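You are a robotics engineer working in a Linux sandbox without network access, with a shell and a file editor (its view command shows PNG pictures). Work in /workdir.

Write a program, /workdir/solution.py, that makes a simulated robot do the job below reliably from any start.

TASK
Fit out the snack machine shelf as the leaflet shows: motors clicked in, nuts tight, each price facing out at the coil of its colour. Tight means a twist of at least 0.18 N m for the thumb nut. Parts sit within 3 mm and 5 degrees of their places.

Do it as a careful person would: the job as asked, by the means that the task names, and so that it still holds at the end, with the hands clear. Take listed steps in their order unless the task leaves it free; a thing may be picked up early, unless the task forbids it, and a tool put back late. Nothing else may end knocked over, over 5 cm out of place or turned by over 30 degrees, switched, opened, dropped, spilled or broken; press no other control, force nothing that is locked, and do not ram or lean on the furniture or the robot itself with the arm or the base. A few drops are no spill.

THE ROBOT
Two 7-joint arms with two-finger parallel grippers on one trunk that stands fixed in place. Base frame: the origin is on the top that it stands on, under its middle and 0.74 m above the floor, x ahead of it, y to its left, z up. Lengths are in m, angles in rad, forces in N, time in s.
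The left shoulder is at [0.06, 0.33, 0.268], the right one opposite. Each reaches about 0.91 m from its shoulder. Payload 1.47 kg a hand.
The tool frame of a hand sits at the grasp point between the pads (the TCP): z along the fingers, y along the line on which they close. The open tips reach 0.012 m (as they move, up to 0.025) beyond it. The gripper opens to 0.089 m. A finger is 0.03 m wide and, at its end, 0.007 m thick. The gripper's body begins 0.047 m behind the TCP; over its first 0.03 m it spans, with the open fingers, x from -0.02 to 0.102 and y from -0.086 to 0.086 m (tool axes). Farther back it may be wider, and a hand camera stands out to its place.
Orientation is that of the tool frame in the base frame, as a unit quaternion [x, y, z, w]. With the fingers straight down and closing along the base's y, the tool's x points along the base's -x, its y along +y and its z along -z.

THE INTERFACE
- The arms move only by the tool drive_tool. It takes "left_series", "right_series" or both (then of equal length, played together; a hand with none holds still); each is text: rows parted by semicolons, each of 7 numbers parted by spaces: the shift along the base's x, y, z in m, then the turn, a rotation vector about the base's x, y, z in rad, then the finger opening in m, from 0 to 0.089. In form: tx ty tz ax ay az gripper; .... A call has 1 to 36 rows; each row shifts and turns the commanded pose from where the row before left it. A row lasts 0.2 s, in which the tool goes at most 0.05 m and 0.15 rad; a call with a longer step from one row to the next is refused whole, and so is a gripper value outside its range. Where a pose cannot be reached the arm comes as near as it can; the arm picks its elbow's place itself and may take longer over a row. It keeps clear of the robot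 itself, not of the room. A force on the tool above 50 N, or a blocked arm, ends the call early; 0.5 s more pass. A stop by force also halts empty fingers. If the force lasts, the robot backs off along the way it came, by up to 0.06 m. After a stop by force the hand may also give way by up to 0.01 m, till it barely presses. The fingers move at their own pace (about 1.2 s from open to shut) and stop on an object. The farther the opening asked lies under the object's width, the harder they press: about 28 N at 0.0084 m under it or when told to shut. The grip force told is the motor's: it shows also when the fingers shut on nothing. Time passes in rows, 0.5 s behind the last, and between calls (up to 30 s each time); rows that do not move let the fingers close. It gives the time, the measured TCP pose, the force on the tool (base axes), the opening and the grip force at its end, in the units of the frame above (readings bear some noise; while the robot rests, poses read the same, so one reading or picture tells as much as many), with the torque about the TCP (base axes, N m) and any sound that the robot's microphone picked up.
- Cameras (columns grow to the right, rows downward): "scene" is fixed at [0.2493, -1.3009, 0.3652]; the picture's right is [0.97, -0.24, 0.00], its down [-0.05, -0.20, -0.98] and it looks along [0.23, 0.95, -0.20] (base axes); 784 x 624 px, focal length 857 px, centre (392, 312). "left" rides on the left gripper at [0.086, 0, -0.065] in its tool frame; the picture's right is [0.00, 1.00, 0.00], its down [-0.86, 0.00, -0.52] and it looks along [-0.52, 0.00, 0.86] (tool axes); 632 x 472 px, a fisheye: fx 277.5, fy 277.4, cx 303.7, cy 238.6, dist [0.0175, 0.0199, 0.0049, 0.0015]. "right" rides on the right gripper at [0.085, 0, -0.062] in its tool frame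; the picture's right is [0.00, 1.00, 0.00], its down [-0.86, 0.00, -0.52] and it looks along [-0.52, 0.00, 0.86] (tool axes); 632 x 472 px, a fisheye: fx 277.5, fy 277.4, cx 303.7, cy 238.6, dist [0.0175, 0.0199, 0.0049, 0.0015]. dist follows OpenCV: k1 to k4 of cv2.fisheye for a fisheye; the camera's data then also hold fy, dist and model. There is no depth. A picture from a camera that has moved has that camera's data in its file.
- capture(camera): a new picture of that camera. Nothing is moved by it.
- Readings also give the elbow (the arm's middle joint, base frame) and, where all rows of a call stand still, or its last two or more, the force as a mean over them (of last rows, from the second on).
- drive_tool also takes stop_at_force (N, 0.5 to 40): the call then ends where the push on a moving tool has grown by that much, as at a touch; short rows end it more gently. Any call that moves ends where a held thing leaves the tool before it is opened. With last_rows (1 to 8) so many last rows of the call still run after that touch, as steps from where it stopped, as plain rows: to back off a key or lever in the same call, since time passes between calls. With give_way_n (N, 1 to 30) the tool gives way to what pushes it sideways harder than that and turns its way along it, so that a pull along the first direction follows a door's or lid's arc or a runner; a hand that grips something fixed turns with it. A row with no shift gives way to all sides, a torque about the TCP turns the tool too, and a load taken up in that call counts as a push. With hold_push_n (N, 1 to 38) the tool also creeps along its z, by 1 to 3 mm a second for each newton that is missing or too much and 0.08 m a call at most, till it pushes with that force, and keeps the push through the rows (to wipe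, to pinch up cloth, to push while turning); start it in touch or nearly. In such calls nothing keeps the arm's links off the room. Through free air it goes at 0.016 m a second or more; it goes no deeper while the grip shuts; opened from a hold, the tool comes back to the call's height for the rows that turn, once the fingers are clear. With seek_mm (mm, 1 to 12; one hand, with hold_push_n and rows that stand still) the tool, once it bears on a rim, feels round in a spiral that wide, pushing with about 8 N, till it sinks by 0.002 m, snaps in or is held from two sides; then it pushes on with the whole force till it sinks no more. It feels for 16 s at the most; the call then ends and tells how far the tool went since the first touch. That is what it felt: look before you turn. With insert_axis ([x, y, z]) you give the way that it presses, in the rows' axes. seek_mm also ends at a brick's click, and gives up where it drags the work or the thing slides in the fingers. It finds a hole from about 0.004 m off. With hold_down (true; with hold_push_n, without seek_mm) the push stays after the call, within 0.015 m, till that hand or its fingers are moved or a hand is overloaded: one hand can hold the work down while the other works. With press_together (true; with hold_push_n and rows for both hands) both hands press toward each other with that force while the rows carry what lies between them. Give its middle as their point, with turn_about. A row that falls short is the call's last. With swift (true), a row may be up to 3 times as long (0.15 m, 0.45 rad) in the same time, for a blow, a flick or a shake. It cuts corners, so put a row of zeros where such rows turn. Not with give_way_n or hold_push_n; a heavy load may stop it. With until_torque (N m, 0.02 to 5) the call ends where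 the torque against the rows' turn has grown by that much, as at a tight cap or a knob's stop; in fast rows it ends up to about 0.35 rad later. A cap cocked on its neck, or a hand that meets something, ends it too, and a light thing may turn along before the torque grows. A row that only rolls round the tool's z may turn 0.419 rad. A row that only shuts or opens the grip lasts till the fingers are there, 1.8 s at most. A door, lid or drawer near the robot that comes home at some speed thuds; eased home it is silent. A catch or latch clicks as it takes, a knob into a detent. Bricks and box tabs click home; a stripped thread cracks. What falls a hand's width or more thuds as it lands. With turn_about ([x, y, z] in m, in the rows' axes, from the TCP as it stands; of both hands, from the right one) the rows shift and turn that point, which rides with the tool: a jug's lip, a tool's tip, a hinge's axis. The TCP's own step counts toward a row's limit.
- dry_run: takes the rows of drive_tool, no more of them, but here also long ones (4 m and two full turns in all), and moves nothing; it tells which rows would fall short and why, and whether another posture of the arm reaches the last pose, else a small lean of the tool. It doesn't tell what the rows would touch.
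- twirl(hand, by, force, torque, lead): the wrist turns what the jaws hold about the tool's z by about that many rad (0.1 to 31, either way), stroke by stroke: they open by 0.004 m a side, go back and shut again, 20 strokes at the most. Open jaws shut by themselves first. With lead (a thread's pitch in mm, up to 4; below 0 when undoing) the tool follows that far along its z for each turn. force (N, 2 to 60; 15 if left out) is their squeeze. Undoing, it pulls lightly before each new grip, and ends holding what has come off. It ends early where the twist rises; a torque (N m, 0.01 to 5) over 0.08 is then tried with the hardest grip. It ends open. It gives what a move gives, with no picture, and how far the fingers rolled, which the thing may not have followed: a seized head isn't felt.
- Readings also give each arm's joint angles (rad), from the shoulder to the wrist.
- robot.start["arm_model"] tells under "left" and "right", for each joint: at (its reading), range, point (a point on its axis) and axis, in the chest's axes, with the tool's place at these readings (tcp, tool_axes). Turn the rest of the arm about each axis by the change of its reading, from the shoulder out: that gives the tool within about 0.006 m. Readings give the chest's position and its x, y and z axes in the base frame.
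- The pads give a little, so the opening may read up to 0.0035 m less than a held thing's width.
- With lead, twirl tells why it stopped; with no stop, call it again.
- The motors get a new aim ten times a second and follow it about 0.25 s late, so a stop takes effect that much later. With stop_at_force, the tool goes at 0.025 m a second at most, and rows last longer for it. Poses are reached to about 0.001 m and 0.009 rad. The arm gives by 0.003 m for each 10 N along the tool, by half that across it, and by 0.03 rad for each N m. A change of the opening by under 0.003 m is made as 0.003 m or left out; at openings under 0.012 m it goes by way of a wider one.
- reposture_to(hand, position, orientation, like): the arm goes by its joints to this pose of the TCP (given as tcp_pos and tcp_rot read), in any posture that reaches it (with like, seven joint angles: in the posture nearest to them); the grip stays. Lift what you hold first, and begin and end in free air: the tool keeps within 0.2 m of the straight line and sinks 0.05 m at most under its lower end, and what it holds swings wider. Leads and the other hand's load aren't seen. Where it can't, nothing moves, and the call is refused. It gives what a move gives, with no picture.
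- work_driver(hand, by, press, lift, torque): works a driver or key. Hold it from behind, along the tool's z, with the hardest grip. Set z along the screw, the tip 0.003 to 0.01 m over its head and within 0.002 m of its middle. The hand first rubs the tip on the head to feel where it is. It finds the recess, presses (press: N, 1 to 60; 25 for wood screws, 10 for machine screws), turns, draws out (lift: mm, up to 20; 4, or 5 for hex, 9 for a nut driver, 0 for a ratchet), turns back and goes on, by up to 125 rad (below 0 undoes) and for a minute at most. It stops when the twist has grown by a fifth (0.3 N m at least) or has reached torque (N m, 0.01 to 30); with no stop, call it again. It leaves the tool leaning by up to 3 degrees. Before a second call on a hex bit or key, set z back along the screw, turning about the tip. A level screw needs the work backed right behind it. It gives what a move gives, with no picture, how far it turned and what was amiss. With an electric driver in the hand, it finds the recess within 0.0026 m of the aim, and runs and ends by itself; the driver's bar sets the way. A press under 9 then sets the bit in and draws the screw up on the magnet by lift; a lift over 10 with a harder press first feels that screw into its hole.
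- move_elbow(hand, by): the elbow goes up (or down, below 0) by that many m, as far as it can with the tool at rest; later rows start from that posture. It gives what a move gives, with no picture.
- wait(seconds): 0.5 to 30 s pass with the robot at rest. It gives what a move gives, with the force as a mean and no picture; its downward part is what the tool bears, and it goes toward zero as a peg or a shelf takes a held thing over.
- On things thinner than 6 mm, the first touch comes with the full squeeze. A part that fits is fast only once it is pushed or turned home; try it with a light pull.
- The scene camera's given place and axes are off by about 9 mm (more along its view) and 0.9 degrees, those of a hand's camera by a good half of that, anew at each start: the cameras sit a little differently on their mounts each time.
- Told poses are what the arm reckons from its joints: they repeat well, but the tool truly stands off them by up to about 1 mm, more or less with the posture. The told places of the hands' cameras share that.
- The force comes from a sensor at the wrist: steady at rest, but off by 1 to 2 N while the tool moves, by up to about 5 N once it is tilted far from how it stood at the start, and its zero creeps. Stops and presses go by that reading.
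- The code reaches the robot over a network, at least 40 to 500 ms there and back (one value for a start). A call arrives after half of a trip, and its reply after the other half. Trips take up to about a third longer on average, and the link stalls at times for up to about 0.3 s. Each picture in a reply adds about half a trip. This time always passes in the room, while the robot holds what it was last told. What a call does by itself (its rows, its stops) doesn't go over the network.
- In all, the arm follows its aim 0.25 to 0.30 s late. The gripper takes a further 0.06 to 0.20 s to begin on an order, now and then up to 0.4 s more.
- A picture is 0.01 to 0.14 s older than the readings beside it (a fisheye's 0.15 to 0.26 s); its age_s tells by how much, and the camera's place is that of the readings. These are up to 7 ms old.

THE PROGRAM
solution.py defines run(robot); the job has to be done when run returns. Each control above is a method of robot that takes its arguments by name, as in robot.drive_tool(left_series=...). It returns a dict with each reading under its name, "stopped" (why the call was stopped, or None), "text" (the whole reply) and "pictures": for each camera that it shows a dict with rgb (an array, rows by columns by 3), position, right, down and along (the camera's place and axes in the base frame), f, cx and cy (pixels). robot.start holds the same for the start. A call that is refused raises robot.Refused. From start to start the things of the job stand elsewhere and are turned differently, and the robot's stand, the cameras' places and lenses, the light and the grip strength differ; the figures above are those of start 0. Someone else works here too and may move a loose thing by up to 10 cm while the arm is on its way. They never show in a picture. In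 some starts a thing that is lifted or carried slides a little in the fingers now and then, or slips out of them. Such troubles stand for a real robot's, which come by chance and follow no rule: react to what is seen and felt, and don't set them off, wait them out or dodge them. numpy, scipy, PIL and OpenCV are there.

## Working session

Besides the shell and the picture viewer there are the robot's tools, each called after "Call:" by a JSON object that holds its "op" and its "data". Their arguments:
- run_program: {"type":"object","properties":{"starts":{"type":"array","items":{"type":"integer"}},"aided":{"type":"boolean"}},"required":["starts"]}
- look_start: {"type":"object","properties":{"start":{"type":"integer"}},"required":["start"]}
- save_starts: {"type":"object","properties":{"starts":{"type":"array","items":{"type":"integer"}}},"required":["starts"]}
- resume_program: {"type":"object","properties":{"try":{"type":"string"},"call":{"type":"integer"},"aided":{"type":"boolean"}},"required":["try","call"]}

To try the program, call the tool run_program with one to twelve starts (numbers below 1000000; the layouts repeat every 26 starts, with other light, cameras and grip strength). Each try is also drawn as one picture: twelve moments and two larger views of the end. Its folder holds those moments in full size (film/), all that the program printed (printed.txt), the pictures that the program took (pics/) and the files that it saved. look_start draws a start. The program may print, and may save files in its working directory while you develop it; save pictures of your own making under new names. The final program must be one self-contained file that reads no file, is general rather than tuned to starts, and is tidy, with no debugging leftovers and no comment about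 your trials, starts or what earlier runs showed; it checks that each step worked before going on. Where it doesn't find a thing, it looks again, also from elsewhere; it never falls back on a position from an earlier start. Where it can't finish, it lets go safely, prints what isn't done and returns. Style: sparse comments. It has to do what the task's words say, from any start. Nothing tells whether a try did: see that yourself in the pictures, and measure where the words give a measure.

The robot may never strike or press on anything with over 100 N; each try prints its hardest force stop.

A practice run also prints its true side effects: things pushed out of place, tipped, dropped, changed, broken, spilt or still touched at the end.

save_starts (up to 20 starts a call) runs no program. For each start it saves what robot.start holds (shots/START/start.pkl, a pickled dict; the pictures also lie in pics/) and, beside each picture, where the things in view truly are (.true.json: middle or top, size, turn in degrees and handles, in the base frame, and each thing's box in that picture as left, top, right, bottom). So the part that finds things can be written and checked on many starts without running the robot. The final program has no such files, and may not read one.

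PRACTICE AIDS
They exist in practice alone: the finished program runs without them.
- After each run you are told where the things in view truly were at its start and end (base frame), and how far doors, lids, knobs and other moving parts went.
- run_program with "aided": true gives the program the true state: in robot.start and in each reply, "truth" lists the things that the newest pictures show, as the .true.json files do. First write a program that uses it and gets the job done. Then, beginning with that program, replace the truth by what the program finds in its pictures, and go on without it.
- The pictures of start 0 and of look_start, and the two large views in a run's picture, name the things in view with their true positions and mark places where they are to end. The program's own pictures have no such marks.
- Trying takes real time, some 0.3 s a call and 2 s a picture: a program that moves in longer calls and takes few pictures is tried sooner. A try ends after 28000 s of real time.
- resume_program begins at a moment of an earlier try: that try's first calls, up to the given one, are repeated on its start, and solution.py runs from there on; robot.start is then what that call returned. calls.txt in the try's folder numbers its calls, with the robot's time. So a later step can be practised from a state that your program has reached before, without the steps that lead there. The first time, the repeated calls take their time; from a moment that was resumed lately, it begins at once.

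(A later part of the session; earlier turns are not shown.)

Call:
{"op": "run_program", "data": {"starts": [106,109,128,65,72,75], "aided": true}}

```text
start 106: the program ran to its end; ended at 1391 s after 549 calls; force stops 0; side effects: none; picture: runs/032_start106/film.png
truly, at the start (base frame, m): snack machine shelf middle [0.388, -0.215, 0.039], turned -96.0 degrees; lane divider middle [0.491, 0.297, 0.036], turned -104.0 degrees; lane divider middle [0.48, 0.254, 0.036], turned -104.0 degrees; red snack coil middle [0.402, 0.06, 0.028], turned -88.0 degrees; red price tag middle [0.385, -0.521, 0.021], turned -113.0 degrees; yellow snack coil middle [0.455, 0.153, 0.028], turned -81.0 degrees; yellow price tag middle [0.283, -0.479, 0.021], turned -113.0 degrees; green snack coil middle [0.329, -0.03, 0.028], turned -94.0 degrees; green price tag middle [0.334, -0.5, 0.021], turned -113.0 degrees; motor cover middle [0.492, -0.574, 0.011], turned 110.0 degrees; coil motor middle [0.181, -0.442, 0.02], turned 167.0 degrees; coil motor middle [0.302, -0.4, 0.029], turned -76.0 degrees; coil motor middle [0.534, -0.401, 0.02], turned -68.0 degrees; thumb nut middle [0.277, -0.653, 0.008], turned -128.0 degrees; thumb nut middle [0.322, -0.597, 0.008], turned 56.0 degrees; leaflet middle [0.654, -0.137, 0.133], turned -94.0 degrees
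truly, at the end (base frame, m): snack machine shelf middle [0.386, -0.213, 0.039], turned -95.0 degrees; lane divider middle [0.364, -0.247, 0.034], turned -95.0 degrees; lane divider middle [0.371, -0.176, 0.034], turned -95.0 degrees; red snack coil middle [0.388, -0.141, 0.034], turned -95.0 degrees; red price tag middle [0.283, -0.132, 0.022], turned -95.0 degrees; yellow snack coil middle [0.381, -0.213, 0.034], turned -95.0 degrees; yellow price tag middle [0.267, -0.202, 0.026], turned -95.0 degrees; green snack coil middle [0.376, -0.284, 0.034], turned -95.0 degrees; green price tag middle [0.26, -0.273, 0.026], turned -95.0 degrees; motor cover middle [0.488, -0.224, 0.074], turned 84.0 degrees; coil motor middle [0.477, -0.294, 0.035], turned -96.0 degrees; coil motor middle [0.491, -0.151, 0.035], turned -95.0 degrees; coil motor middle [0.484, -0.222, 0.035], turned -95.0 degrees; thumb nut middle [0.484, -0.258, 0.075], turned -123.0 degrees; thumb nut middle [0.491, -0.187, 0.075], turned 65.0 degrees; price tag holder middle [0.335, -0.5, 0.008], turned -111.0 degrees
thumb nut: it is not in its seat
All parts are fitted.

start 109: the program ran to its end; ended at 1303 s after 502 calls; force stops 0; side effects: none; picture: runs/032_start109/film.png
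truly, at the start (base frame, m): snack machine shelf middle [0.419, -0.147, 0.039], turned -41.0 degrees; lane divider middle [0.116, 0.197, 0.036], turned -45.0 degrees; lane divider middle [0.147, 0.166, 0.036], turned -45.0 degrees; red snack coil middle [0.222, 0.017, 0.028], turned -45.0 degrees; red price tag middle [0.487, -0.413, 0.021], turned -52.0 degrees; yellow snack coil middle [0.201, 0.102, 0.028], turned -44.0 degrees; yellow price tag middle [0.401, -0.481, 0.021], turned -52.0 degrees; green snack coil middle [0.297, -0.021, 0.028], turned -39.0 degrees; green price tag middle [0.444, -0.447, 0.021], turned -52.0 degrees; motor cover middle [0.719, -0.266, 0.011], turned 39.0 degrees; coil motor middle [0.36, -0.383, 0.02], turned -44.0 degrees; coil motor middle [0.502, -0.319, 0.02], turned -150.0 degrees; coil motor middle [0.597, -0.251, 0.029], turned -33.0 degrees; thumb nut middle [0.56, -0.378, 0.008], turned -107.0 degrees; thumb nut middle [0.766, -0.35, 0.008], turned -120.0 degrees; price tag holder middle [0.444, -0.447, 0.008], turned -52.0 degrees
truly, at the end (base frame, m): snack machine shelf middle [0.419, -0.147, 0.039], turned -41.0 degrees; lane divider middle [0.434, -0.186, 0.034], turned -41.0 degrees; lane divider middle [0.38, -0.138, 0.034], turned -41.0 degrees; red snack coil middle [0.362, -0.104, 0.034], turned -41.0 degrees; red price tag middle [0.286, -0.19, 0.026], turned -41.0 degrees; yellow snack coil middle [0.416, -0.151, 0.034], turned -41.0 degrees; yellow price tag middle [0.341, -0.237, 0.026], turned -41.0 degrees; green snack coil middle [0.471, -0.197, 0.034], turned -41.0 degrees; green price tag middle [0.395, -0.285, 0.026], turned -41.0 degrees; motor cover middle [0.488, -0.07, 0.074], turned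 139.0 degrees; coil motor middle [0.538, -0.12, 0.035], turned -41.0 degrees; coil motor middle [0.484, -0.073, 0.035], turned -41.0 degrees; coil motor middle [0.43, -0.026, 0.035], turned -41.0 degrees; thumb nut middle [0.459, -0.047, 0.075], turned -72.0 degrees; thumb nut middle [0.514, -0.094, 0.075], turned -51.0 degrees; price tag holder middle [0.444, -0.447, 0.008], turned -52.0 degrees
motor: the grasp missed
All parts are fitted.

start 128: the program ran to its end; ended at 1470 s after 594 calls; force stops 0; side effects: none; picture: runs/032_start128/film.png
truly, at the start (base frame, m): snack machine shelf middle [0.339, -0.294, 0.039], turned -88.0 degrees; lane divider middle [0.434, 0.2, 0.036], turned -70.0 degrees; lane divider middle [0.449, 0.159, 0.036], turned -70.0 degrees; red snack coil middle [0.369, -0.045, 0.028], turned -90.0 degrees; red price tag middle [0.441, -0.583, 0.021], turned -102.0 degrees; yellow snack coil middle [0.395, 0.046, 0.028], turned -98.0 degrees; yellow price tag middle [0.333, -0.561, 0.021], turned -102.0 degrees; green snack coil middle [0.361, -0.121, 0.028], turned -92.0 degrees; green price tag middle [0.387, -0.572, 0.021], turned -102.0 degrees; motor cover middle [0.537, -0.668, 0.011], turned -76.0 degrees; coil motor middle [0.206, -0.505, 0.02], turned -94.0 degrees; coil motor middle [0.358, -0.475, 0.02], turned -120.0 degrees; coil motor middle [0.474, -0.485, 0.02], turned 103.0 degrees; thumb nut middle [0.12, -0.454, 0.008], turned 109.0 degrees; thumb nut middle [0.407, -0.667, 0.008], turned -179.0 degrees; leaflet middle [0.657, -0.234, 0.133], turned -86.0 degrees
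truly, at the end (base frame, m): snack machine shelf middle [0.338, -0.294, 0.039], turned -88.0 degrees; lane divider middle [0.321, -0.331, 0.034], turned -88.0 degrees; lane divider middle [0.319, -0.259, 0.034], turned -88.0 degrees; red snack coil middle [0.331, -0.222, 0.034], turned -88.0 degrees; red price tag middle [0.216, -0.227, 0.026], turned -88.0 degrees; yellow snack coil middle [0.334, -0.294, 0.034], turned -88.0 degrees; yellow price tag middle [0.219, -0.298, 0.026], turned -88.0 degrees; green snack coil middle [0.336, -0.367, 0.034], turned -88.0 degrees; green price tag middle [0.221, -0.37, 0.026], turned -88.0 degrees; motor cover middle [0.441, -0.292, 0.074], turned -88.0 degrees; coil motor middle [0.437, -0.291, 0.035], turned -88.0 degrees; coil motor middle [0.434, -0.219, 0.035], turned -88.0 degrees; coil motor middle [0.439, -0.363, 0.035], turned -88.0 degrees; thumb nut middle [0.442, -0.327, 0.075], turned 77.0 degrees; thumb nut middle [0.439, -0.255, 0.075], turned 179.0 degrees; price tag holder middle [0.388, -0.572, 0.008], turned -102.0 degrees
motor: the grasp missed
thumb nut: the nut does not get tight
All parts are fitted.

start 65: the program ran to its end; ended at 1802 s after 734 calls; force stops 1, the hardest at 67 N; side effects: none; picture: runs/032_start65/film.png
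truly, at the start (base frame, m): snack machine shelf middle [0.323, -0.088, 0.039], turned -44.0 degrees; lane divider middle [-0.089, 0.177, 0.036], turned -11.0 degrees; lane divider middle [-0.046, 0.168, 0.036], turned -11.0 degrees; red snack coil middle [0.151, 0.087, 0.028], turned -45.0 degrees; red price tag middle [0.542, -0.291, 0.021], turned -62.0 degrees; yellow snack coil middle [0.107, 0.165, 0.028], turned -51.0 degrees; yellow price tag middle [0.445, -0.343, 0.021], turned -62.0 degrees; green snack coil middle [0.189, 0.01, 0.028], turned -47.0 degrees; green price tag middle [0.494, -0.317, 0.021], turned -62.0 degrees; motor cover middle [0.693, -0.219, 0.011], turned 78.0 degrees; coil motor middle [0.317, -0.392, 0.02], turned -135.0 degrees; coil motor middle [0.364, -0.283, 0.02], turned -129.0 degrees; coil motor middle [0.505, -0.143, 0.02], turned 145.0 degrees; thumb nut middle [0.313, -0.484, 0.008], turned 36.0 degrees; thumb nut middle [0.602, -0.431, 0.008], turned 136.0 degrees; price tag holder middle [0.494, -0.317, 0.008], turned -62.0 degrees
truly, at the end (base frame, m): snack machine shelf middle [0.323, -0.088, 0.039], turned -44.0 degrees; lane divider middle [0.335, -0.127, 0.034], turned -44.0 degrees; lane divider middle [0.284, -0.076, 0.034], turned -44.0 degrees; red snack coil middle [0.268, -0.041, 0.034], turned -44.0 degrees; red price tag middle [0.542, -0.291, 0.021], turned -62.0 degrees; yellow snack coil middle [0.32, -0.092, 0.034], turned -44.0 degrees; yellow price tag middle [0.445, -0.343, 0.021], turned -62.0 degrees; green snack coil middle [0.372, -0.141, 0.034], turned -44.0 degrees; green price tag middle [0.494, -0.317, 0.021], turned -62.0 degrees; motor cover middle [0.396, -0.014, 0.075], turned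 136.0 degrees; coil motor middle [0.444, -0.067, 0.035], turned -44.0 degrees; coil motor middle [0.392, -0.017, 0.035], turned -44.0 degrees; coil motor middle [0.34, 0.033, 0.035], turned -44.0 degrees; thumb nut middle [0.369, 0.011, 0.075], turned 139.0 degrees; thumb nut middle [0.536, -0.175, 0.008], turned 73.0 degrees; price tag holder middle [0.494, -0.317, 0.008], turned -62.0 degrees
thumb nut: stopped in row 15 (right hand): the held thing left the tool; the commanded pose is now the measured one
thumb nut: the grasp missed
thumb nut: the grasp missed
thumb nut: something has moved
thumb nut: the grasp missed
thumb nut: something has moved
thumb nut: something has moved
Stopped: the thumb nut cannot be fitted
Not done: thumb nut, red price tag, yellow price tag, green price tag

start 72: the program ran to its end; ended at 1223 s after 508 calls; force stops 0; side effects: none; picture: runs/032_start72/film.png
truly, at the start (base frame, m): snack machine shelf middle [0.37, -0.1, 0.039], turned -90.0 degrees; lane divider middle [0.375, 0.38, 0.036], turned -96.0 degrees; lane divider middle [0.371, 0.336, 0.036], turned -96.0 degrees; red snack coil middle [0.535, 0.263, 0.028], turned 175.0 degrees; red price tag middle [0.364, -0.385, 0.021], turned -89.0 degrees; yellow snack coil middle [0.313, 0.259, 0.028], turned -86.0 degrees; yellow price tag middle [0.254, -0.387, 0.021], turned -89.0 degrees; green snack coil middle [0.304, 0.069, 0.028], turned -96.0 degrees; green price tag middle [0.309, -0.386, 0.021], turned -89.0 degrees; motor cover middle [0.477, -0.449, 0.011], turned -81.0 degrees; coil motor middle [0.171, -0.15, 0.02], turned 164.0 degrees; coil motor middle [0.258, -0.293, 0.029], turned -83.0 degrees; coil motor middle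 [0.516, -0.264, 0.02], turned -113.0 degrees; thumb nut middle [0.326, -0.54, 0.008], turned 70.0 degrees; thumb nut middle [0.382, -0.484, 0.008], turned 155.0 degrees; price tag holder middle [0.309, -0.386, 0.008], turned -89.0 degrees
truly, at the end (base frame, m): snack machine shelf middle [0.37, -0.1, 0.039], turned -90.0 degrees; lane divider middle [0.351, -0.136, 0.034], turned -90.0 degrees; lane divider middle [0.352, -0.064, 0.034], turned -90.0 degrees; red snack coil middle [0.365, -0.028, 0.034], turned -90.0 degrees; red price tag middle [0.25, -0.028, 0.026], turned -90.0 degrees; yellow snack coil middle [0.364, -0.1, 0.034], turned -90.0 degrees; yellow price tag middle [0.25, -0.099, 0.026], turned -90.0 degrees; green snack coil middle [0.366, -0.172, 0.034], turned -90.0 degrees; green price tag middle [0.25, -0.171, 0.026], turned -90.0 degrees; motor cover middle [0.473, -0.101, 0.074], turned -90.0 degrees; coil motor middle [0.468, -0.172, 0.035], turned -90.0 degrees; coil motor middle [0.469, -0.028, 0.035], turned -90.0 degrees; coil motor middle [0.468, -0.1, 0.035], turned -90.0 degrees; thumb nut middle [0.472, -0.136, 0.075], turned 61.0 degrees; thumb nut middle [0.472, -0.064, 0.075], turned 127.0 degrees; price tag holder middle [0.308, -0.387, 0.008], turned -91.0 degrees
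All parts are fitted.

start 75: the program ran to its end; ended at 1244 s after 512 calls; force stops 0; side effects: none; picture: runs/032_start75/film.png
truly, at the start (base frame, m): snack machine shelf middle [0.393, -0.106, 0.039], turned -42.0 degrees; lane divider middle [-0.029, 0.177, 0.036], turned -28.0 degrees; lane divider middle [0.01, 0.156, 0.036], turned -28.0 degrees; red snack coil middle [0.181, 0.059, 0.028], turned -47.0 degrees; red price tag middle [0.54, -0.318, 0.021], turned -43.0 degrees; yellow snack coil middle [0.162, 0.157, 0.028], turned -49.0 degrees; yellow price tag middle [0.466, -0.399, 0.021], turned -43.0 degrees; green snack coil middle [0.257, 0.014, 0.028], turned -43.0 degrees; green price tag middle [0.503, -0.359, 0.021], turned -43.0 degrees; motor cover middle [0.659, -0.349, 0.011], turned 47.0 degrees; coil motor middle [0.406, -0.333, 0.02], turned 94.0 degrees; coil motor middle [0.452, -0.268, 0.029], turned -51.0 degrees; coil motor middle [0.595, -0.226, 0.02], turned -61.0 degrees; thumb nut middle [0.531, -0.435, 0.008], turned -60.0 degrees; thumb nut middle [0.601, -0.518, 0.008], turned 14.0 degrees; leaflet middle [0.582, 0.067, 0.133], turned -43.0 degrees
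truly, at the end (base frame, m): snack machine shelf middle [0.393, -0.106, 0.039], turned -42.0 degrees; lane divider middle [0.407, -0.144, 0.034], turned -42.0 degrees; lane divider middle [0.353, -0.096, 0.034], turned -42.0 degrees; red snack coil middle [0.336, -0.062, 0.034], turned -42.0 degrees; red price tag middle [0.26, -0.147, 0.026], turned -42.0 degrees; yellow snack coil middle [0.39, -0.109, 0.034], turned -42.0 degrees; yellow price tag middle [0.313, -0.194, 0.026], turned -42.0 degrees; green snack coil middle [0.444, -0.157, 0.034], turned -42.0 degrees; green price tag middle [0.366, -0.243, 0.026], turned -42.0 degrees; motor cover middle [0.463, -0.03, 0.074], turned 138.0 degrees; coil motor middle [0.513, -0.081, 0.035], turned -42.0 degrees; coil motor middle [0.406, 0.016, 0.035], turned -42.0 degrees; coil motor middle [0.459, -0.032, 0.035], turned -42.0 degrees; thumb nut middle [0.435, -0.006, 0.075], turned -49.0 degrees; thumb nut middle [0.488, -0.054, 0.075], turned 16.0 degrees; price tag holder middle [0.504, -0.358, 0.008], turned -42.0 degrees
All parts are fitted.
```

```bash
cd /workdir; grep -n "ATTEMPT" runs/032_start106/log.txt | tail -8; awk '/ATTEMPT 10 red price/{p=1} /ATTEMPT 11/{if(p)exit} p' runs/032_start106/log.txt | grep -v "snap \(left\|right\)" | cut -c1-200 | head -60
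```

```text
339:302 t605 c95 ATTEMPT 7 green coil
369:327 t652 c99 ATTEMPT 8 cover
395:348 t692 c101 ATTEMPT 9 thumb nut
430:378 t907 c103 ATTEMPT 10 thumb nut
475:417 t1153 c106 ATTEMPT 10 thumb nut
490:430 t1190 c107 ATTEMPT 11 red price tag
555:488 t1292 c113 ATTEMPT 12 yellow price tag
593:521 t1345 c116 ATTEMPT 13 green price tag
```

```bash
cd /workdir; awk '/ATTEMPT 10/{p=1} p' runs/032_start65/log.txt | grep -v "snap \(left\|right\)" | grep -v "  \. repos" | cut -c1-190 | head -170
```

```text
453 t1140 c117 ATTEMPT 10 thumb nut
453 t1140 c118 PLAN thumb nut final pick right g41 c0.2 gape44 back85 put right g41 c1.9 gape44 back85 lift28 
456 t1146 c118   . drive r 2r  [602.4, -430.6, 114.2] F [-1.0, -0.1, 0.1] op 50.3   
458 t1149 c118 refit True thumb nut [0.0, -0.0, -0.0] [-0.2  0.1 -0. ] ERR [0.0, 1.0, -0.0] yaw-124 tilt 0/0
459 t1149 c118   . drive r 1r  [602.4, -430.6, 114.2] F [-1.1, 0.0, 0.1] op 44.5   
460 t1151 c118   . drive r 16r {'stop_at_force': 5} [602.8, -430.1, 53.4] F [-1.1, 0.1, 0.0] op 44.5   
461 t1155 c118   . drive r 13r {'stop_at_force': 5} [601.7, -430.4, 29.9] F [-1.1, -0.2, 0.0] op 44.5   
462 t1159 c118   . drive r 1r  [601.8, -430.4, 30.2] F [-0.9, -0.2, 0.1] op 26.1   
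463 t1161 c118   . drive r 3r {'stop_at_force': 14} [602.7, -429.8, 42.2] F [-1.0, -0.2, -0.3] op 26.1   
464 t1162 c119   . drive r 18r  [447.0, -62.6, 121.0] F [-1.1, 0.0, -0.1] op 0.0  stopped in row 15 (right hand): the held thing left the tool; the commanded pose is now the measured one 
464 t1166 c119 SNAG in bring stopped in row 15 (right hand): the held thing left the tool; the commanded pose is now the measured one
464 t1166 c119 ATTEMPT 10 thumb nut
465 t1168 c119 LOSE thumb nut
466 t1168 c119   . drive r 2r  [446.5, -63.0, 151.1] F [-0.9, 0.0, -0.2] op 43.7   
468 t1172 c119   . drive r 2r  [448.2, -65.6, 167.7] F [-1.2, -0.2, -0.3] op 88.9   
470 t1175 c119 search thumb nut m184 l11 e0.23 c0.83 x100 TILTED ERR [130.0, 5.0, -4.0] yaw21 tilt 47/0
473 t1182 c120   . drive r 2r  [451.8, -102.0, 160.1] F [-0.7, 0.1, 0.2] op 88.9   
475 t1184 c120 search thumb nut m328 l108 e0.56 c0.64 x347  ERR [-0.0, 0.0, -0.0] yaw-83 tilt 180/179
475 t1184 c120 stands rack ERR [-0.0, -0.0, -0.0] yaw0 tilt 0/0 holder ERR [0.0, 0.0, -0.0] yaw1 tilt 0/0
475 t1184 c127 PLAN thumb nut rest pick right g9 c3.4 gape44 back85 put right g9 c36.4 gape44 back85 lift24 
478 t1198 c127   . drive r 2r  [579.6, -158.3, 97.8] F [-0.3, -0.3, 0.2] op 49.9   
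480 t1201 c127 refit True thumb nut [-0.0, -0.0, -0.0] [ 0.  -0.1  0. ] ERR [-0.0, -0.0, -0.0] yaw-83 tilt 180/179
481 t1201 c127   . drive r 1r  [579.6, -158.3, 97.8] F [-0.3, -0.3, 0.2] op 44.1   
482 t1203 c127   . drive r 16r {'stop_at_force': 5} [562.1, -127.8, 48.5] F [-0.2, -0.4, 0.2] op 44.1   
483 t1208 c127   . drive r 14r {'stop_at_force': 5} [554.9, -116.6, 28.1] F [-0.1, -0.5, 0.5] op 44.1   
484 t1211 c127   . drive r 1r  [556.7, -117.3, 31.7] F [0.3, -1.7, 7.2] op 0.0   
485 t1213 c127   . drive r 1r  [556.2, -117.4, 31.6] F [-0.3, -0.3, 0.1] op 44.1   
486 t1215 c127   . drive r 6r  [578.2, -158.1, 93.4] F [-0.4, -0.4, -0.1] op 44.1   
487 t1218 c127   . drive r 1r  [578.9, -157.5, 98.0] F [-0.4, -0.3, 0.0] op 44.1   
487 t1219 c127 LOSE thumb nut
487 t1219 c127 SNAG in take the grasp missed
487 t1219 c127 ATTEMPT 10 thumb nut
488 t1219 c128   . drive r 8r  [570.8, -129.5, 161.3] F [-0.6, -0.2, 0.1] op 88.5   
490 t1224 c128 search thumb nut m130 l101 e0.87 c0.46 x97  ERR [-2.0, 1.0, 0.0] yaw-95 tilt 0/180
493 t1231 c129   . drive r 2r  [568.1, -118.9, 129.1] F [-0.5, -0.2, 0.3] op 88.5   
495 t1234 c129 search thumb nut m244 l62 e0.55 c0.49 x321  ERR [-1.0, 0.0, 0.0] yaw-96 tilt 180/180
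495 t1234 c129 stands rack ERR [-0.0, -0.0, -0.0] yaw0 tilt 0/0 holder ERR [0.0, 0.0, -0.0] yaw0 tilt 0/0
495 t1234 c135 PLAN thumb nut rest pick right g8 c3.4 gape44 back85 put right g8 c36.3 gape44 back85 lift24 
496 t1234 c135   . drive r 9r  [568.2, -151.6, 97.7] F [-0.5, -0.4, 0.1] op 49.5   
498 t1246 c135 refit True thumb nut [-0.0, -0.0, 2.1] [ 0.9 -1.  -0. ] ERR [0.0, -1.0, -0.0] yaw-94 tilt 180/180
499 t1246 c135   . drive r 1r  [568.2, -151.5, 97.7] F [-0.5, -0.4, 0.1] op 43.7   
500 t1248 c135   . drive r 16r {'stop_at_force': 5} [556.1, -120.0, 47.7] F [-0.3, -0.5, 0.3] op 43.7   
501 t1253 c135   . drive r 14r {'stop_at_force': 5} [550.7, -107.9, 28.7] F [-0.2, -0.8, 0.7] op 43.7   
502 t1256 c135   . drive r 1r  [551.4, -108.3, 31.0] F [-1.1, -2.1, 6.3] op 0.0   
503 t1259 c135   . drive r 1r  [551.1, -108.4, 31.2] F [-0.2, -0.6, 0.2] op 44.1   
504 t1261 c135   . drive r 6r  [571.3, -151.5, 97.3] F [0.2, -0.4, -0.1] op 44.1   
504 t1263 c135 LOSE thumb nut
504 t1263 c135 SNAG in take the grasp missed
504 t1263 c135 ATTEMPT 10 thumb nut
505 t1263 c136   . drive r 9r  [572.4, -132.1, 160.7] F [-0.3, -0.3, -0.1] op 88.9   
507 t1268 c136 search thumb nut m127 l47 e0.62 c0.44 x157  ERR [0.0, 0.0, -0.0] yaw-90 tilt 180/180
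510 t1274 c137   . drive r 2r  [540.2, -83.0, 134.3] F [-0.7, -0.4, -0.2] op 88.9   
512 t1276 c137 search thumb nut m275 l102 e0.50 c0.61 x327  ERR [0.0, 1.0, -0.0] yaw-86 tilt 180/180
514 t1281 c138   . drive r 2r  [503.4, -82.4, 128.9] F [-1.2, -1.2, -0.5] op 88.9   
516 t1284 c139 search thumb nut m416 l157 e0.47 c0.64 x465  ERR [-0.0, 1.0, 0.0] yaw-85 tilt 180/180
516 t1284 c139 stands rack ERR [-0.0, -0.0, -0.0] yaw0 tilt 0/0 holder ERR [-0.0, 0.0, -1.0] yaw0 tilt 0/0
516 t1284 c144 PLAN thumb nut rest pick right g18 c3.7 gape44 back85 put right g18 c39.6 gape44 back65 lift24 
519 t1297 c144   . drive r 2r  [533.8, -144.0, 98.0] F [-0.9, -1.1, -0.4] op 49.9   
521 t1300 c144 refit True thumb nut [0.0, -0.0, -0.0] [-0. -0. -0.] ERR [-0.0, 1.0, 0.0] yaw-85 tilt 180/180
522 t1300 c144   . drive r 1r  [533.8, -144.0, 98.0] F [-0.7, -1.0, -0.3] op 44.1   
523 t1303 c144   . drive r 16r {'stop_at_force': 5} [537.5, -109.2, 47.9] F [-0.6, -1.1, -0.2] op 44.1   
524 t1307 c144   . drive r 12r {'stop_at_force': 5} [537.5, -97.3, 28.3] F [-0.7, -1.1, -0.3] op 44.1   
525 t1310 c144   . drive r 1r  [538.1, -97.4, 29.4] F [0.0, -1.2, 1.5] op 24.2   
526 t1312 c144   . drive r 3r {'stop_at_force': 14} [537.7, -97.5, 40.3] F [-0.6, -0.9, -0.4] op 24.2   
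527 t1313 c145   . drive r 22r  [570.4, -160.0, 52.1] F [0.0, 0.1, 0.2] op 24.2   
529 t1320 c145 gauge_load  [-0.   0.1  0. ] [0.0, -0.0, -0.0] ERR [-1.0, 1.0, 0.0] yaw-86 tilt 180/180
530 t1320 c145   . drive r 1r  [571.7, -160.2, 53.1] F [-0.1, 0.2, 0.1] op 24.2   
531 t1322 c145   . drive r 4r {'stop_at_force': 3} [571.6, -160.2, 41.9] F [0.1, 0.1, 0.4] op 24.2   
532 t1324 c145   . drive r 9r {'stop_at_force': 3} [571.6, -158.9, 29.4] F [-0.2, 0.3, 1.0] op 24.2  stopped in row 9 (right hand): the force on the tool changed by as much as was asked; the
532 t1327 c145 lower short 0.0 off [-0.4  0.6  0. ]
533 t1327 c145   . drive r 1r  [571.6, -158.9, 29.3] F [0.0, 0.3, 0.3] op 44.1   
534 t1329 c145   . drive r 6r  [608.2, -165.7, 82.0] F [-0.1, 0.2, 0.2] op 44.1   
535 t1331 c145   . drive r 1r  [608.2, -165.5, 82.2] F [-0.2, 0.2, 0.2] op 49.9   
535 t1332 c145 ATTEMPT 10 thumb nut
535 t1332 c150 PLAN thumb nut rest pick right g37 c4.9 gape36 back85 put right g37 c31.4 gape44 back45 lift24 
536 t1332 c151   . drive r 2r  [608.8, -165.9, 132.2] F [0.0, 0.0, 0.1] op 49.9   
539 t1344 c151   . drive r 11r  [534.3, -98.7, 97.0] F [-1.5, -0.2, -0.7] op 49.9   
541 t1348 c151 refit False thumb nut [0.0, 0.0, 0.0] [0. 0. 0.] ERR [-1.0, -0.0, 0.0] yaw-86 tilt 180/180
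541 t1348 c151 LOSE thumb nut
541 t1348 c151 SNAG in size_up something has moved
541 t1348 c151 ATTEMPT 10 thumb nut
541 t1348 c151 search thumb nut m397 l13 e0.09 c0.58 x60 TILTED ERR [-13.0, 83.0, 42.0] yaw69 tilt 22/180
542 t1348 c151   . drive r 2r  [534.3, -99.1, 147.5] F [-1.6, -0.5, -1.0] op 49.9   
544 t1353 c151   . drive r 2r  [574.3, -128.5, 168.6] F [-0.7, -0.3, -0.2] op 88.9   
546 t1356 c152 search thumb nut m516 l39 e0.19 c0.63 x153 TILTED ERR [-4.0, 78.0, 31.0] yaw-55 tilt 64/180
549 t1363 c152   . drive r 2r  [552.5, -51.4, 160.1] F [-1.1, -1.0, -0.2] op 88.9   
551 t1366 c153 search thumb nut m669 l11 e0.19 c0.67 x215 TILTED ERR [-5.0, 79.0, 30.0] yaw32 tilt 51/180
551 t1366 c154 search thumb nut m409 l179 e0.56 c0.60 x386  ERR [0.0, 1.0, -0.0] yaw-91 tilt 180/180
551 t1366 c154 stands rack ERR [-0.0, -0.0, -0.0] yaw0 tilt 0/0 holder ERR [-0.0, 0.0, -1.0] yaw0 tilt 0/0
551 t1366 c160 PLAN thumb nut rest pick right g28 c3.4 gape44 back85 put right g28 c36.1 gape44 back85 lift24 
553 t1377 c160   . drive r 2r  [601.6, -201.3, 97.8] F [-0.3, -0.2, 0.0] op 49.9   
555 t1380 c160 refit True thumb nut [0.0, 0.0, -0.0] [ 0.  -0.2 -0. ] ERR [0.0, 0.0, -0.0] yaw-91 tilt 180/180
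556 t1380 c160   . drive r 1r  [601.2, -200.2, 98.0] F [-0.1, -0.3, 0.0] op 44.1   
557 t1382 c160   . drive r 16r {'stop_at_force': 5} [576.8, -175.2, 47.7] F [-0.4, -0.4, 0.1] op 44.1   
558 t1386 c160   . drive r 12r {'stop_at_force': 5} [566.8, -166.9, 29.0] F [-0.1, -0.2, 0.1] op 44.1   
559 t1390 c160   . drive r 1r  [566.8, -167.2, 29.3] F [-0.5, -1.2, 1.6] op 24.6   
560 t1392 c160   . drive r 4r {'stop_at_force': 14} [566.3, -167.4, 40.4] F [-0.1, -0.4, -0.2] op 24.6   
561 t1393 c160   . drive r 6r  [575.8, -201.4, 53.1] F [-0.1, -0.2, -0.2] op 24.6   
563 t1397 c160 gauge_load  [-0.1 -0.  -0. ] [0.0, 0.0, -0.0] ERR [0.0, 0.0, -0.0] yaw-91 tilt 180/180
564 t1397 c160   . drive r 1r  [577.0, -201.0, 52.9] F [-0.1, -0.3, -0.3] op 24.6   
565 t1399 c160   . drive r 4r {'stop_at_force': 3} [576.6, -201.2, 41.3] F [0.0, -0.2, 0.1] op 24.6   
566 t1401 c160   . drive r 9r {'stop_at_force': 3} [577.0, -201.1, 29.3] F [-0.4, -0.2, 0.5] op 24.6  stopped in row 9 (right hand): the force on the tool changed by as much as was asked; th
566 t1404 c160 lower short 0.0 off [0.3 0.3 0. ]
567 t1404 c160   . drive r 1r  [577.0, -201.1, 29.2] F [-0.2, -0.2, -0.1] op 44.1   
568 t1405 c160   . drive r 7r  [615.3, -230.6, 98.5] F [-0.3, -0.2, -0.2] op 44.1   
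569 t1408 c160   . drive r 1r  [615.4, -230.4, 98.9] F [-0.3, -0.1, 0.0] op 49.9   
569 t1409 c160 ATTEMPT 10 thumb nut
569 t1409 c167 PLAN thumb nut rest pick right g37 c3.8 gape44 back85 put right g37 c28.0 gape44 back85 lift24 
572 t1420 c167   . drive r 3r  [539.5, -135.6, 97.5] F [-1.6, -0.4, -0.7] op 49.9   
574 t1423 c167 refit True thumb nut [-0.0, 0.0, -1.6] [1.2 0.5 0. ] ERR [1.0, 1.0, 0.0] yaw-93 tilt 180/180
575 t1423 c167   . drive r 1r  [539.2, -135.4, 97.6] F [-1.4, -0.5, -0.9] op 44.1   
576 t1425 c167   . drive r 16r {'stop_at_force': 5} [555.8, -166.7, 47.7] F [-1.6, -0.5, -1.5] op 44.1   
577 t1429 c167   . drive r 12r {'stop_at_force': 5} [560.6, -179.7, 28.7] F [-1.7, -0.5, -0.8] op 44.1   
578 t1432 c167   . drive r 1r  [561.3, -177.8, 32.2] F [-2.0, 0.5, 5.0] op 0.0   
579 t1435 c167   . drive r 1r  [561.0, -177.9, 32.3] F [-1.7, -0.5, -1.0] op 44.1   
580 t1437 c167   . drive r 6r  [542.0, -135.5, 94.4] F [-1.6, -0.6, -1.1] op 44.1   
580 t1439 c167 LOSE thumb nut
580 t1439 c167 SNAG in take the grasp missed
580 t1439 c167 ATTEMPT 10 thumb nut
581 t1439 c168   . drive r 1r  [541.7, -136.3, 117.9] F [-1.6, -0.6, -1.2] op 44.1   
583 t1443 c168   . drive r 2r  [570.2, -185.1, 167.8] F [-1.1, -0.4, -0.5] op 88.5   
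585 t1446 c168 search thumb nut m143 l27 e0.52 c0.62 x170  ERR [0.0, 1.0, 0.0] yaw-86 tilt 180/180
588 t1453 c169   . drive r 2r  [571.0, -201.7, 134.6] F [-1.0, -0.5, -0.2] op 88.5   
590 t1456 c169 search thumb nut m292 l117 e0.48 c0.66 x339  ERR [0.0, 0.0, -0.0] yaw-86 tilt 180/180
592 t1459 c170   . drive r 2r  [545.1, -228.6, 128.9] F [-1.3, -1.0, -0.4] op 88.5   
594 t1462 c170 search thumb nut m441 l212 e0.50 c0.65 x492  ERR [0.0, 0.0, -0.0] yaw-90 tilt 180/180
594 t1462 c171 stands rack ERR [-0.0, -0.0, -0.0] yaw0 tilt 0/0 holder ERR [-0.0, 0.0, -0.0] yaw0 tilt 0/0
594 t1462 c192 PLAN thumb nut rest pick right g28 c3.4 gape44 back85 put right g28 c6.0 gape31 back85 lift24 
597 t1489 c192   . drive r 2r  [617.4, -245.3, 97.7] F [-0.5, -0.3, 0.2] op 49.5   
599 t1493 c193 refit True thumb nut [0.0, 0.0, -0.0] [ 0.  -0.1 -0. ] ERR [0.0, 0.0, -0.0] yaw-90 tilt 180/180
600 t1493 c193   . drive r 1r  [617.4, -245.3, 97.7] F [-0.5, -0.3, 0.1] op 43.7   
601 t1495 c193   . drive r 16r {'stop_at_force': 5} [591.4, -221.7, 48.3] F [-0.5, -0.3, 0.2] op 43.7   
602 t1499 c193   . drive r 13r {'stop_at_force': 5} [582.3, -211.2, 28.2] F [-0.4, -0.3, 0.2] op 43.7   
603 t1502 c193   . drive r 1r  [583.0, -211.6, 29.3] F [0.3, -0.1, 2.6] op 24.2   
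604 t1504 c193   . drive r 4r {'stop_at_force': 14} [582.0, -212.0, 40.3] F [-0.3, -0.3, -0.2] op 24.2   
605 t1506 c193   . drive r 17r  [624.1, -189.3, 60.2] F [-0.5, -0.3, -0.1] op 24.2   
607 t1512 c193 gauge_load  [-0.1 -0.1 -0.1] [-0.0, 0.0, 0.0] ERR [-0.0, 1.0, -0.0] yaw-81 tilt 135/135
608 t1512 c193   . drive r 1r  [624.1, -189.3, 61.0] F [-0.7, -0.4, 0.0] op 24.2   
609 t1514 c193   . drive r 4r {'stop_at_force': 3} [624.2, -189.6, 48.8] F [-0.5, -0.3, 0.0] op 24.2   
610 t1516 c193   . drive r 9r {'stop_at_force': 3} [624.1, -189.9, 36.0] F [-0.7, -0.4, 0.8] op 24.2  stopped in row 9 (right hand): the force on the tool changed by as much as was asked; th
610 t1519 c193 lower short -0.5 off [-0.2 -0.4 -0.5]
610 t1519 c193 LOSE thumb nut
611 t1519 c193   . drive r 1r  [624.1, -189.9, 35.9] F [-0.5, -0.3, 0.1] op 31.2   
612 t1520 c193   . drive r 8r  [648.9, -226.5, 108.1] F [-0.6, -0.5, -0.1] op 31.2   
613 t1522 c193   . drive r 1r  [649.1, -226.7, 109.4] F [-0.4, -0.3, 0.0] op 49.9   
613 t1524 c193 ATTEMPT 10 thumb nut
614 t1524 c193   . drive r 1r  [648.9, -226.4, 120.9] F [-0.4, -0.3, -0.2] op 49.9   
616 t1528 c193   . drive r 2r  [628.3, -194.2, 167.9] F [-1.0, -0.4, -0.3] op 88.9   
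618 t1531 c194 search thumb nut m131 l19 e0.56 c0.63 x98  ERR [-6.0, -4.0, -2.0] yaw-85 tilt 45/134
621 t1537 c195   . drive r 2r  [648.0, -183.1, 132.7] F [-0.6, 0.0, -0.1] op 88.9   
623 t1540 c195 search thumb nut m299 l113 e0.57 c0.60 x327  ERR [-4.0, -1.0, -6.0] yaw-69 tilt 180/134
623 t1540 c195 stands rack ERR [-0.0, -0.0, -0.0] yaw0 tilt 0/0 holder ERR [-0.0, 0.0, -0.0] yaw0 tilt 0/0
623 t1540 c202 PLAN thumb nut rest pick right g18 c3.5 gape44 back85 put right g18 c41.8 gape44 back85 lift24 
626 t1552 c202   . drive r 2r  [615.4, -242.5, 97.7] F [-0.8, -0.8, -0.3] op 49.9   
628 t1555 c202 refit True thumb nut [0.0, -0.0, 0.0] [ 0.  -0.1 -0. ] ERR [-4.0, -1.0, -6.0] yaw-69 tilt 180/134
629 t1555 c202   . drive r 1r  [615.4, -242.5, 97.7] F [-0.8, -0.8, -0.3] op 44.1   
630 t1557 c202   . drive r 16r {'stop_at_force': 5} [613.4, -207.0, 48.0] F [-0.7, -0.8, -0.3] op 44.1   
631 t1561 c202   . drive r 12r {'stop_at_force': 5} [613.8, -194.4, 28.6] F [-0.6, -0.8, -0.2] op 44.1   
632 t1564 c202   . drive r 1r  [614.4, -194.1, 29.2] F [-0.6, -0.5, 2.2] op 24.6   
633 t1566 c202   . drive r 3r {'stop_at_force': 14} [613.8, -194.6, 40.3] F [-0.7, -0.8, -0.6] op 24.6   
634 t1568 c202   . drive r 6r  [585.8, -213.2, 52.8] F [-0.5, -0.8, -0.1] op 24.6   
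636 t1572 c202 gauge_load  [-0.1 -0.1 -0.1] [-0.0, 0.0, 0.0] ERR [0.0, -0.0, 1.0] yaw-76 tilt 180/180
637 t1572 c202   . drive r 1r  [586.6, -213.9, 53.4] F [-0.4, -0.7, -0.1] op 24.6   
638 t1574 c202   . drive r 4r {'stop_at_force': 3} [586.5, -213.7, 41.0] F [-0.5, -0.6, 0.0] op 24.6   
639 t1575 c202   . drive r 8r {'stop_at_force': 3} [586.2, -213.8, 29.4] F [-0.5, -0.7, 0.5] op 24.6  stopped in row 8 (right hand): the force on the tool changed by as much as was asked; th
639 t1578 c202 lower short 0.3 off [ 0.1 -0.1  0.3]
640 t1578 c202   . drive r 1r  [586.1, -213.8, 29.3] F [-0.5, -0.6, 0.0] op 44.1   
641 t1580 c202   . drive r 7r  [597.8, -260.9, 99.5] F [-0.7, -0.5, -0.4] op 44.1   
642 t1582 c202   . drive r 1r  [597.8, -260.8, 99.2] F [-0.7, -0.5, -0.3] op 49.9   
642 t1583 c202 ATTEMPT 10 thumb nut
```

```bash
cd /workdir; awk '$1>=378 && $1<=490' runs/032_start106/log.txt | grep -v "snap \(left\|right\)" | grep -v "  \. repos" | cut -c1-200
```

```text
378 t907 c103 gauge_shelf 0.60 [0.2, 0.2, 0.0] r[-0.0, 0.0, -0.2] view [-0.  -0.   0.1]
378 t907 c103 inspect thumb nut m207 l-1 e0.62 c0.80 x99  ERR [0.0, -0.0, -0.0] yaw-160 tilt 0/0 off [-0.2  0.3 -0.1] [0.0, -0.0, -0.0]
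378 t907 c103 ATTEMPT 10 thumb nut
378 t907 c104 PLAN thumb nut final pick right g50 c0.4 gape44 back85 put right g50 c2.2 gape44 back85 lift28 
381 t913 c104   . drive r 2r  [277.1, -653.6, 114.2] F [-0.6, 0.8, 0.2] op 50.5   
383 t915 c104 refit True thumb nut [0.0, -0.0, 0.0] [ 0.1 -0.1 -0. ] ERR [-0.0, -1.0, -0.0] yaw128 tilt 0/0
384 t915 c104   . drive r 1r  [277.0, -653.6, 114.0] F [-0.5, 0.6, 0.3] op 44.5   
385 t918 c104   . drive r 16r {'stop_at_force': 5} [276.9, -653.3, 53.9] F [-0.8, 0.8, 0.4] op 44.5   
386 t922 c104   . drive r 13r {'stop_at_force': 5} [276.8, -653.9, 29.8] F [-0.6, 1.1, 0.1] op 44.5   
387 t925 c104   . drive r 1r  [276.7, -653.8, 29.7] F [-0.6, 1.0, 0.3] op 25.5   
388 t926 c104   . drive r 4r {'stop_at_force': 14} [276.8, -653.5, 41.4] F [-0.8, 1.1, 0.2] op 25.5   
389 t928 c104   . drive r 19r  [485.6, -262.2, 124.9] F [-0.8, 0.8, 0.0] op 25.5   
391 t934 c104 gauge_load  [-0.2 -0.1 -0.1] [0.0, 0.0, -0.0] ERR [-0.0, 0.0, 0.0] yaw129 tilt 0/0
391 t934 c104 gauge_shelf 0.60 [-0.2, -0.1, -0.0] r[-0.0, 0.0, 0.1] view [ 0. -0.  0.]
392 t934 c104   . drive r 1r  [485.7, -262.2, 131.4] F [-0.5, 1.0, 0.3] op 25.5   
393 t935 c104   . drive r 5r {'stop_at_force': 3} [485.8, -262.1, 115.5] F [-0.7, 0.7, 0.3] op 25.5   
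394 t937 c104   . drive r 9r {'stop_at_force': 3} [486.2, -262.1, 102.5] F [-0.8, 0.7, 0.8] op 25.5  stopped in row 9 (right hand): the force on the tool changed by as much as was asked; the commanded
394 t940 c104 lower short -0.1 off [-0.1  0.4 -0.1]
395 t940 c104   . twirl r 1r  [486.8, -262.8, 101.3] F [-0.8, 1.0, 0.3] op 38.4   fingers rolled: 9.006|strokes: 4
396 t978 c104   . drive r 2r {'stop_at_force': 8} [486.2, -261.5, 99.3] F [-0.4, 1.4, 0.0] op 38.4   
397 t979 c105   . twirl r 1r  [486.3, -261.5, 99.1] F [-0.9, 0.8, 0.3] op 38.4   fingers rolled: 9.006|strokes: 4
398 t1019 c105   . drive r 1r {'stop_at_force': 8} [486.3, -261.5, 99.1] F [-0.9, 0.6, 0.3] op 38.4   
399 t1020 c105   . twirl r 1r  [482.9, -258.4, 107.3] F [-0.6, 0.5, -0.1] op 88.2   fingers rolled: 9.006|strokes: 5
400 t1075 c105   . drive r 5r {'stop_at_force': 8} [485.2, -258.3, 106.8] F [-0.9, 0.7, 0.4] op 38.8  stopped in row 4 (right hand): the force on the tool changed by as much as was asked; the commande
401 t1077 c105   . twirl r 1r  [484.1, -259.0, 104.2] F [-0.7, 0.9, 0.2] op 38.0   fingers rolled: 9.006|strokes: 5
402 t1117 c105   . drive r 4r {'stop_at_force': 8} [485.4, -262.4, 99.7] F [-0.7, 0.8, 0.1] op 38.0   
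403 t1118 c105   . twirl r 1r  [484.5, -258.0, 99.5] F [-0.8, 0.4, 0.2] op 37.2  the twist at the wrist rose to the torque asked for fingers rolled: 1.396|strokes: 3|stopped: the twist at the wrist ro
404 t1134 c105   . drive r 1r  [484.5, -257.9, 99.5] F [-0.8, 0.3, 0.1] op 44.5   
405 t1135 c105   . drive r 7r  [484.2, -257.8, 184.6] F [-0.6, 0.2, -0.4] op 44.5   
406 t1137 c105   . drive r 1r  [484.7, -257.7, 184.2] F [-0.8, 0.6, 0.2] op 50.5   
408 t1139 c105 gauge_shelf 0.41 [-0.4, -0.2, 0.0] r[-0.0, 0.0, -0.1] view [ 0.  -0.   0.1]
408 t1139 c105 inspect thumb nut m204 l-1 e0.54 c0.83 x100  ERR [0.0, -1.0, -0.0] yaw25 tilt 1/0 off [-2.5 -1.7 -0.1] [0.6, 1.2, -0.2]
411 t1145 c105   . drive r 2r  [492.0, -255.1, 165.2] F [-0.7, 0.5, 0.3] op 88.9   
413 t1148 c106 inspect thumb nut m417 l-1 e0.56 c0.81 x191  ERR [1.0, -1.0, -1.0] yaw26 tilt 3/0 off [-2.7 -1.5 -0.6] [2.8, -0.1, 0.9]
415 t1151 c106   . drive r 2r  [479.4, -255.1, 165.8] F [-0.7, 0.1, 0.0] op 88.9   
417 t1153 c106 inspect thumb nut m643 l-1 e0.56 c0.82 x285  ERR [0.0, -1.0, -0.0] yaw27 tilt 2/0 off [-2.7 -1.5 -0.4] [2.3, 0.1, 1.7]
417 t1153 c106 SNAG in verify it is not in its seat
417 t1153 c106 ATTEMPT 10 thumb nut
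417 t1153 c107 PLAN thumb nut final pick right g31 c0.3 gape44 back85 put right g31 c0.3 gape44 back85 lift0 
420 t1160 c107   . drive r 2r  [479.8, -258.3, 180.9] F [-0.9, 0.4, 0.4] op 50.2   
422 t1163 c107 refit True thumb nut [0.0, 0.0, -0.0] [-0.1 -0.  -0. ] ERR [0.0, -1.0, -0.0] yaw27 tilt 2/0
423 t1163 c107   . drive r 1r  [479.8, -258.3, 180.8] F [-0.8, 0.5, 0.3] op 44.1   
424 t1165 c107   . drive r 16r {'stop_at_force': 5} [482.3, -258.1, 120.7] F [-0.7, 0.3, 0.3] op 44.1   
425 t1169 c107   . drive r 14r {'stop_at_force': 5} [483.7, -258.8, 95.9] F [-0.8, 0.3, 0.6] op 44.1   
426 t1172 c107   . drive r 1r  [483.7, -258.8, 96.2] F [-2.7, 0.7, 1.4] op 24.7   
427 t1174 c107   . twirl r 1r  [483.7, -258.8, 96.1] F [-0.8, 0.3, -0.1] op 37.2  the twist at the wrist rose to the torque asked for fingers rolled: 0.017|strokes: 2|stopped: the twist at the wrist r
428 t1186 c107   . drive r 1r  [483.7, -258.8, 96.0] F [-0.9, 0.4, 0.1] op 44.5   
429 t1187 c107   . drive r 7r  [480.5, -259.0, 181.0] F [-0.7, 0.4, -0.2] op 44.5   
430 t1189 c107   . drive r 1r  [480.4, -259.0, 181.2] F [-0.7, 0.1, -0.1] op 50.5   
430 t1190 c107 ATTEMPT 11 red price tag
430 t1190 c108 PLAN red price tag final pick right g1 c0.2 gape25 back85 put right g1 c2.0 gape25 back85 lift32 
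432 t1194 c108   . drive r 2r  [384.8, -522.2, 132.6] F [-0.9, 0.4, 0.2] op 50.5   
434 t1197 c108 refit True red price tag [-0.0, -0.0, 0.1] [ 0.1  0.3 -0. ] ERR [0.0, -0.0, -0.0] yaw0 tilt 0/0
435 t1197 c108   . drive r 1r  [384.7, -522.2, 132.6] F [-0.7, 0.5, 0.1] op 24.3   
436 t1198 c108   . drive r 16r {'stop_at_force': 5} [385.2, -521.6, 72.9] F [-0.5, 0.2, 0.1] op 24.3   
437 t1202 c108   . drive r 13r {'stop_at_force': 5} [385.2, -521.4, 48.5] F [-0.5, 0.3, 0.3] op 24.3   
438 t1206 c108   . drive r 1r  [385.1, -521.3, 48.3] F [-0.7, 0.2, 0.1] op 4.9   
439 t1207 c108   . drive r 3r {'stop_at_force': 14} [384.8, -521.4, 60.8] F [-0.5, 0.3, 0.1] op 4.9   
440 t1208 c108   . drive r 20r  [275.2, -130.1, 84.9] F [-1.0, 0.2, 0.1] op 4.9   
442 t1215 c109 gauge_load  [0.  0.3 0. ] [-0.0, -0.0, 0.0] ERR [-0.0, -0.0, -0.0] yaw-0 tilt 0/0
442 t1215 c109 gauge_shelf 0.52 [-1.3, 0.1, 0.0] r[-0.0, 0.0, 0.7] view [0.1 0.  0.2]
443 t1215 c109   . drive r 1r  [275.2, -130.3, 84.9] F [-0.6, 0.5, 0.1] op 4.9   
444 t1216 c109   . drive r 5r {'stop_at_force': 12} [275.0, -130.1, 69.3] F [-0.5, 0.4, 0.1] op 4.9   
445 t1218 c109   . drive r 11r {'stop_at_force': 12} [276.6, -130.5, 64.2] F [-0.7, 0.3, 0.3] op 4.9  stopped in row 8 (right hand): the force on the tool changed by as much as was asked; the commande
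446 t1220 c109   . drive r 9r {'stop_at_force': 12} [277.2, -130.0, 64.2] F [-0.7, 0.3, 0.8] op 4.9  stopped in row 5 (right hand): the force on the tool changed by as much as was asked; the commanded
447 t1222 c109   . drive r 9r {'stop_at_force': 12} [278.4, -129.7, 64.0] F [-0.9, 0.4, 0.5] op 4.9  stopped in row 5 (right hand): the force on the tool changed by as much as was asked; the commanded
447 t1223 c109 lower short 11.0 off [-1.   2.6 11. ]
448 t1223 c109   . drive r 3r  [277.2, -130.1, 85.1] F [-0.7, 0.2, -0.1] op 4.9   
451 t1229 c109   . drive l 2r  [367.2, -93.3, 177.9] F [2.3, -1.4, 1.0] op 88.9   
456 t1238 c110   . drive l 2r  [466.2, 222.2, 360.3] F [1.9, -0.9, 0.6] op 88.9   
458 t1241 c111 gauge_load SIDE [-1.1  0.  -0.6] [-0.3, 2.2, 0.1] ERR [-0.0, 0.0, 0.0] yaw-0 tilt 2/0
458 t1241 c111 gauge_shelf 0.51 [-0.3, 0.0, 0.0] r[-0.0, 0.0, 0.1] view [0.  0.  0.3]
459 t1241 c111   . drive r 1r  [274.7, -133.5, 84.6] F [-0.6, 0.1, -0.3] op 4.9   
460 t1242 c111   . drive r 5r {'stop_at_force': 12} [274.7, -133.2, 69.0] F [-0.6, 0.4, -0.1] op 4.9   
461 t1244 c111   . drive r 11r {'stop_at_force': 12} [275.5, -131.7, 64.7] F [-0.5, 0.7, 0.4] op 4.9  stopped in row 7 (right hand): the force on the tool changed by as much as was asked; the commande
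462 t1246 c111   . drive r 9r {'stop_at_force': 12} [275.9, -131.6, 64.6] F [-0.6, 0.1, 0.9] op 4.9  stopped in row 5 (right hand): the force on the tool changed by as much as was asked; the commanded
463 t1248 c111   . drive r 9r {'stop_at_force': 12} [276.4, -130.3, 64.5] F [-0.7, 0.3, 0.0] op 4.9  stopped in row 5 (right hand): the force on the tool changed by as much as was asked; the commanded
463 t1250 c111 lower short 12.1 off [-2.3  0.8 12.1]
464 t1250 c111   . drive r 2r  [275.2, -130.9, 84.7] F [-0.4, 0.5, 0.0] op 4.9   
467 t1254 c111   . drive l 2r  [364.9, -91.7, 178.2] F [2.7, -1.5, 0.7] op 88.9   
472 t1261 c112   . drive l 2r  [465.9, 221.4, 360.1] F [2.3, -0.8, 0.5] op 88.9   
474 t1264 c112 gauge_load SIDE [-0. -0. -0.] [-0.0, -0.0, -0.0] ERR [-0.0, 1.0, 1.0] yaw-0 tilt 0/2
474 t1264 c112 gauge_shelf 0.48 [-0.2, 0.2, 0.0] r[-0.0, 0.0, 0.1] view [0.  0.  0.2]
475 t1264 c112   . drive r 1r  [275.3, -133.7, 84.4] F [-0.5, 0.5, 0.2] op 4.9   
476 t1265 c112   . drive r 5r {'stop_at_force': 12} [274.6, -133.2, 69.1] F [-0.4, 0.1, 0.2] op 4.9   
477 t1267 c112   . drive r 10r {'stop_at_force': 12} [276.8, -132.0, 67.4] F [-0.7, -0.4, 1.5] op 4.9  stopped in row 5 (right hand): the force on the tool changed by as much as was asked; the command
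478 t1269 c112   . drive r 11r {'stop_at_force': 12} [277.3, -131.7, 67.3] F [-0.1, 0.4, 0.8] op 4.9  stopped in row 5 (right hand): the force on the tool changed by as much as was asked; the commande
479 t1270 c112   . drive r 11r {'stop_at_force': 12} [277.3, -131.5, 67.3] F [-0.5, 0.5, 0.3] op 4.9  stopped in row 5 (right hand): the force on the tool changed by as much as was asked; the commande
479 t1272 c112 lower short 15.0 off [-1.2  1.8 15. ]
480 t1272 c112   . drive r 5r {'hold_push_n': 10, 'seek_mm': 4} [282.4, -132.4, 51.9] F [-0.3, 0.2, 0.5] op 4.9  stopped in row 5 (right hand): it sank and bears again, or is held from two sides; the 
481 t1279 c112   . drive r 1r  [282.5, -132.3, 51.8] F [-0.3, 0.3, 0.1] op 24.7   
482 t1280 c112   . drive r 7r  [280.4, -134.7, 136.7] F [-0.5, 0.2, -0.2] op 24.7   
483 t1282 c112   . drive r 1r  [280.7, -134.6, 136.9] F [-0.4, 0.4, -0.1] op 50.2   
486 t1290 c113   . drive r 2r  [238.4, -114.8, 112.1] F [-0.6, 0.4, -0.1] op 88.9   
488 t1292 c113 gauge_shelf 0.58 [0.2, -0.7, 0.0] r[-0.0, -0.0, 0.0] view [0.1 0.  0.3]
488 t1292 c113 inspect red price tag m186 l-1 e0.54 c0.37 x222  ERR [-8.0, 3.0, 4.0] yaw-0 tilt 0/0 off [-1.4  0.7  0.2] [0.2, 0.1, -0.1]
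488 t1292 c113 ATTEMPT 12 yellow price tag
488 t1292 c114 PLAN yellow price tag final pick right g1 c0.2 gape25 back85 put right g1 c2.3 gape17 back85 lift32 
```

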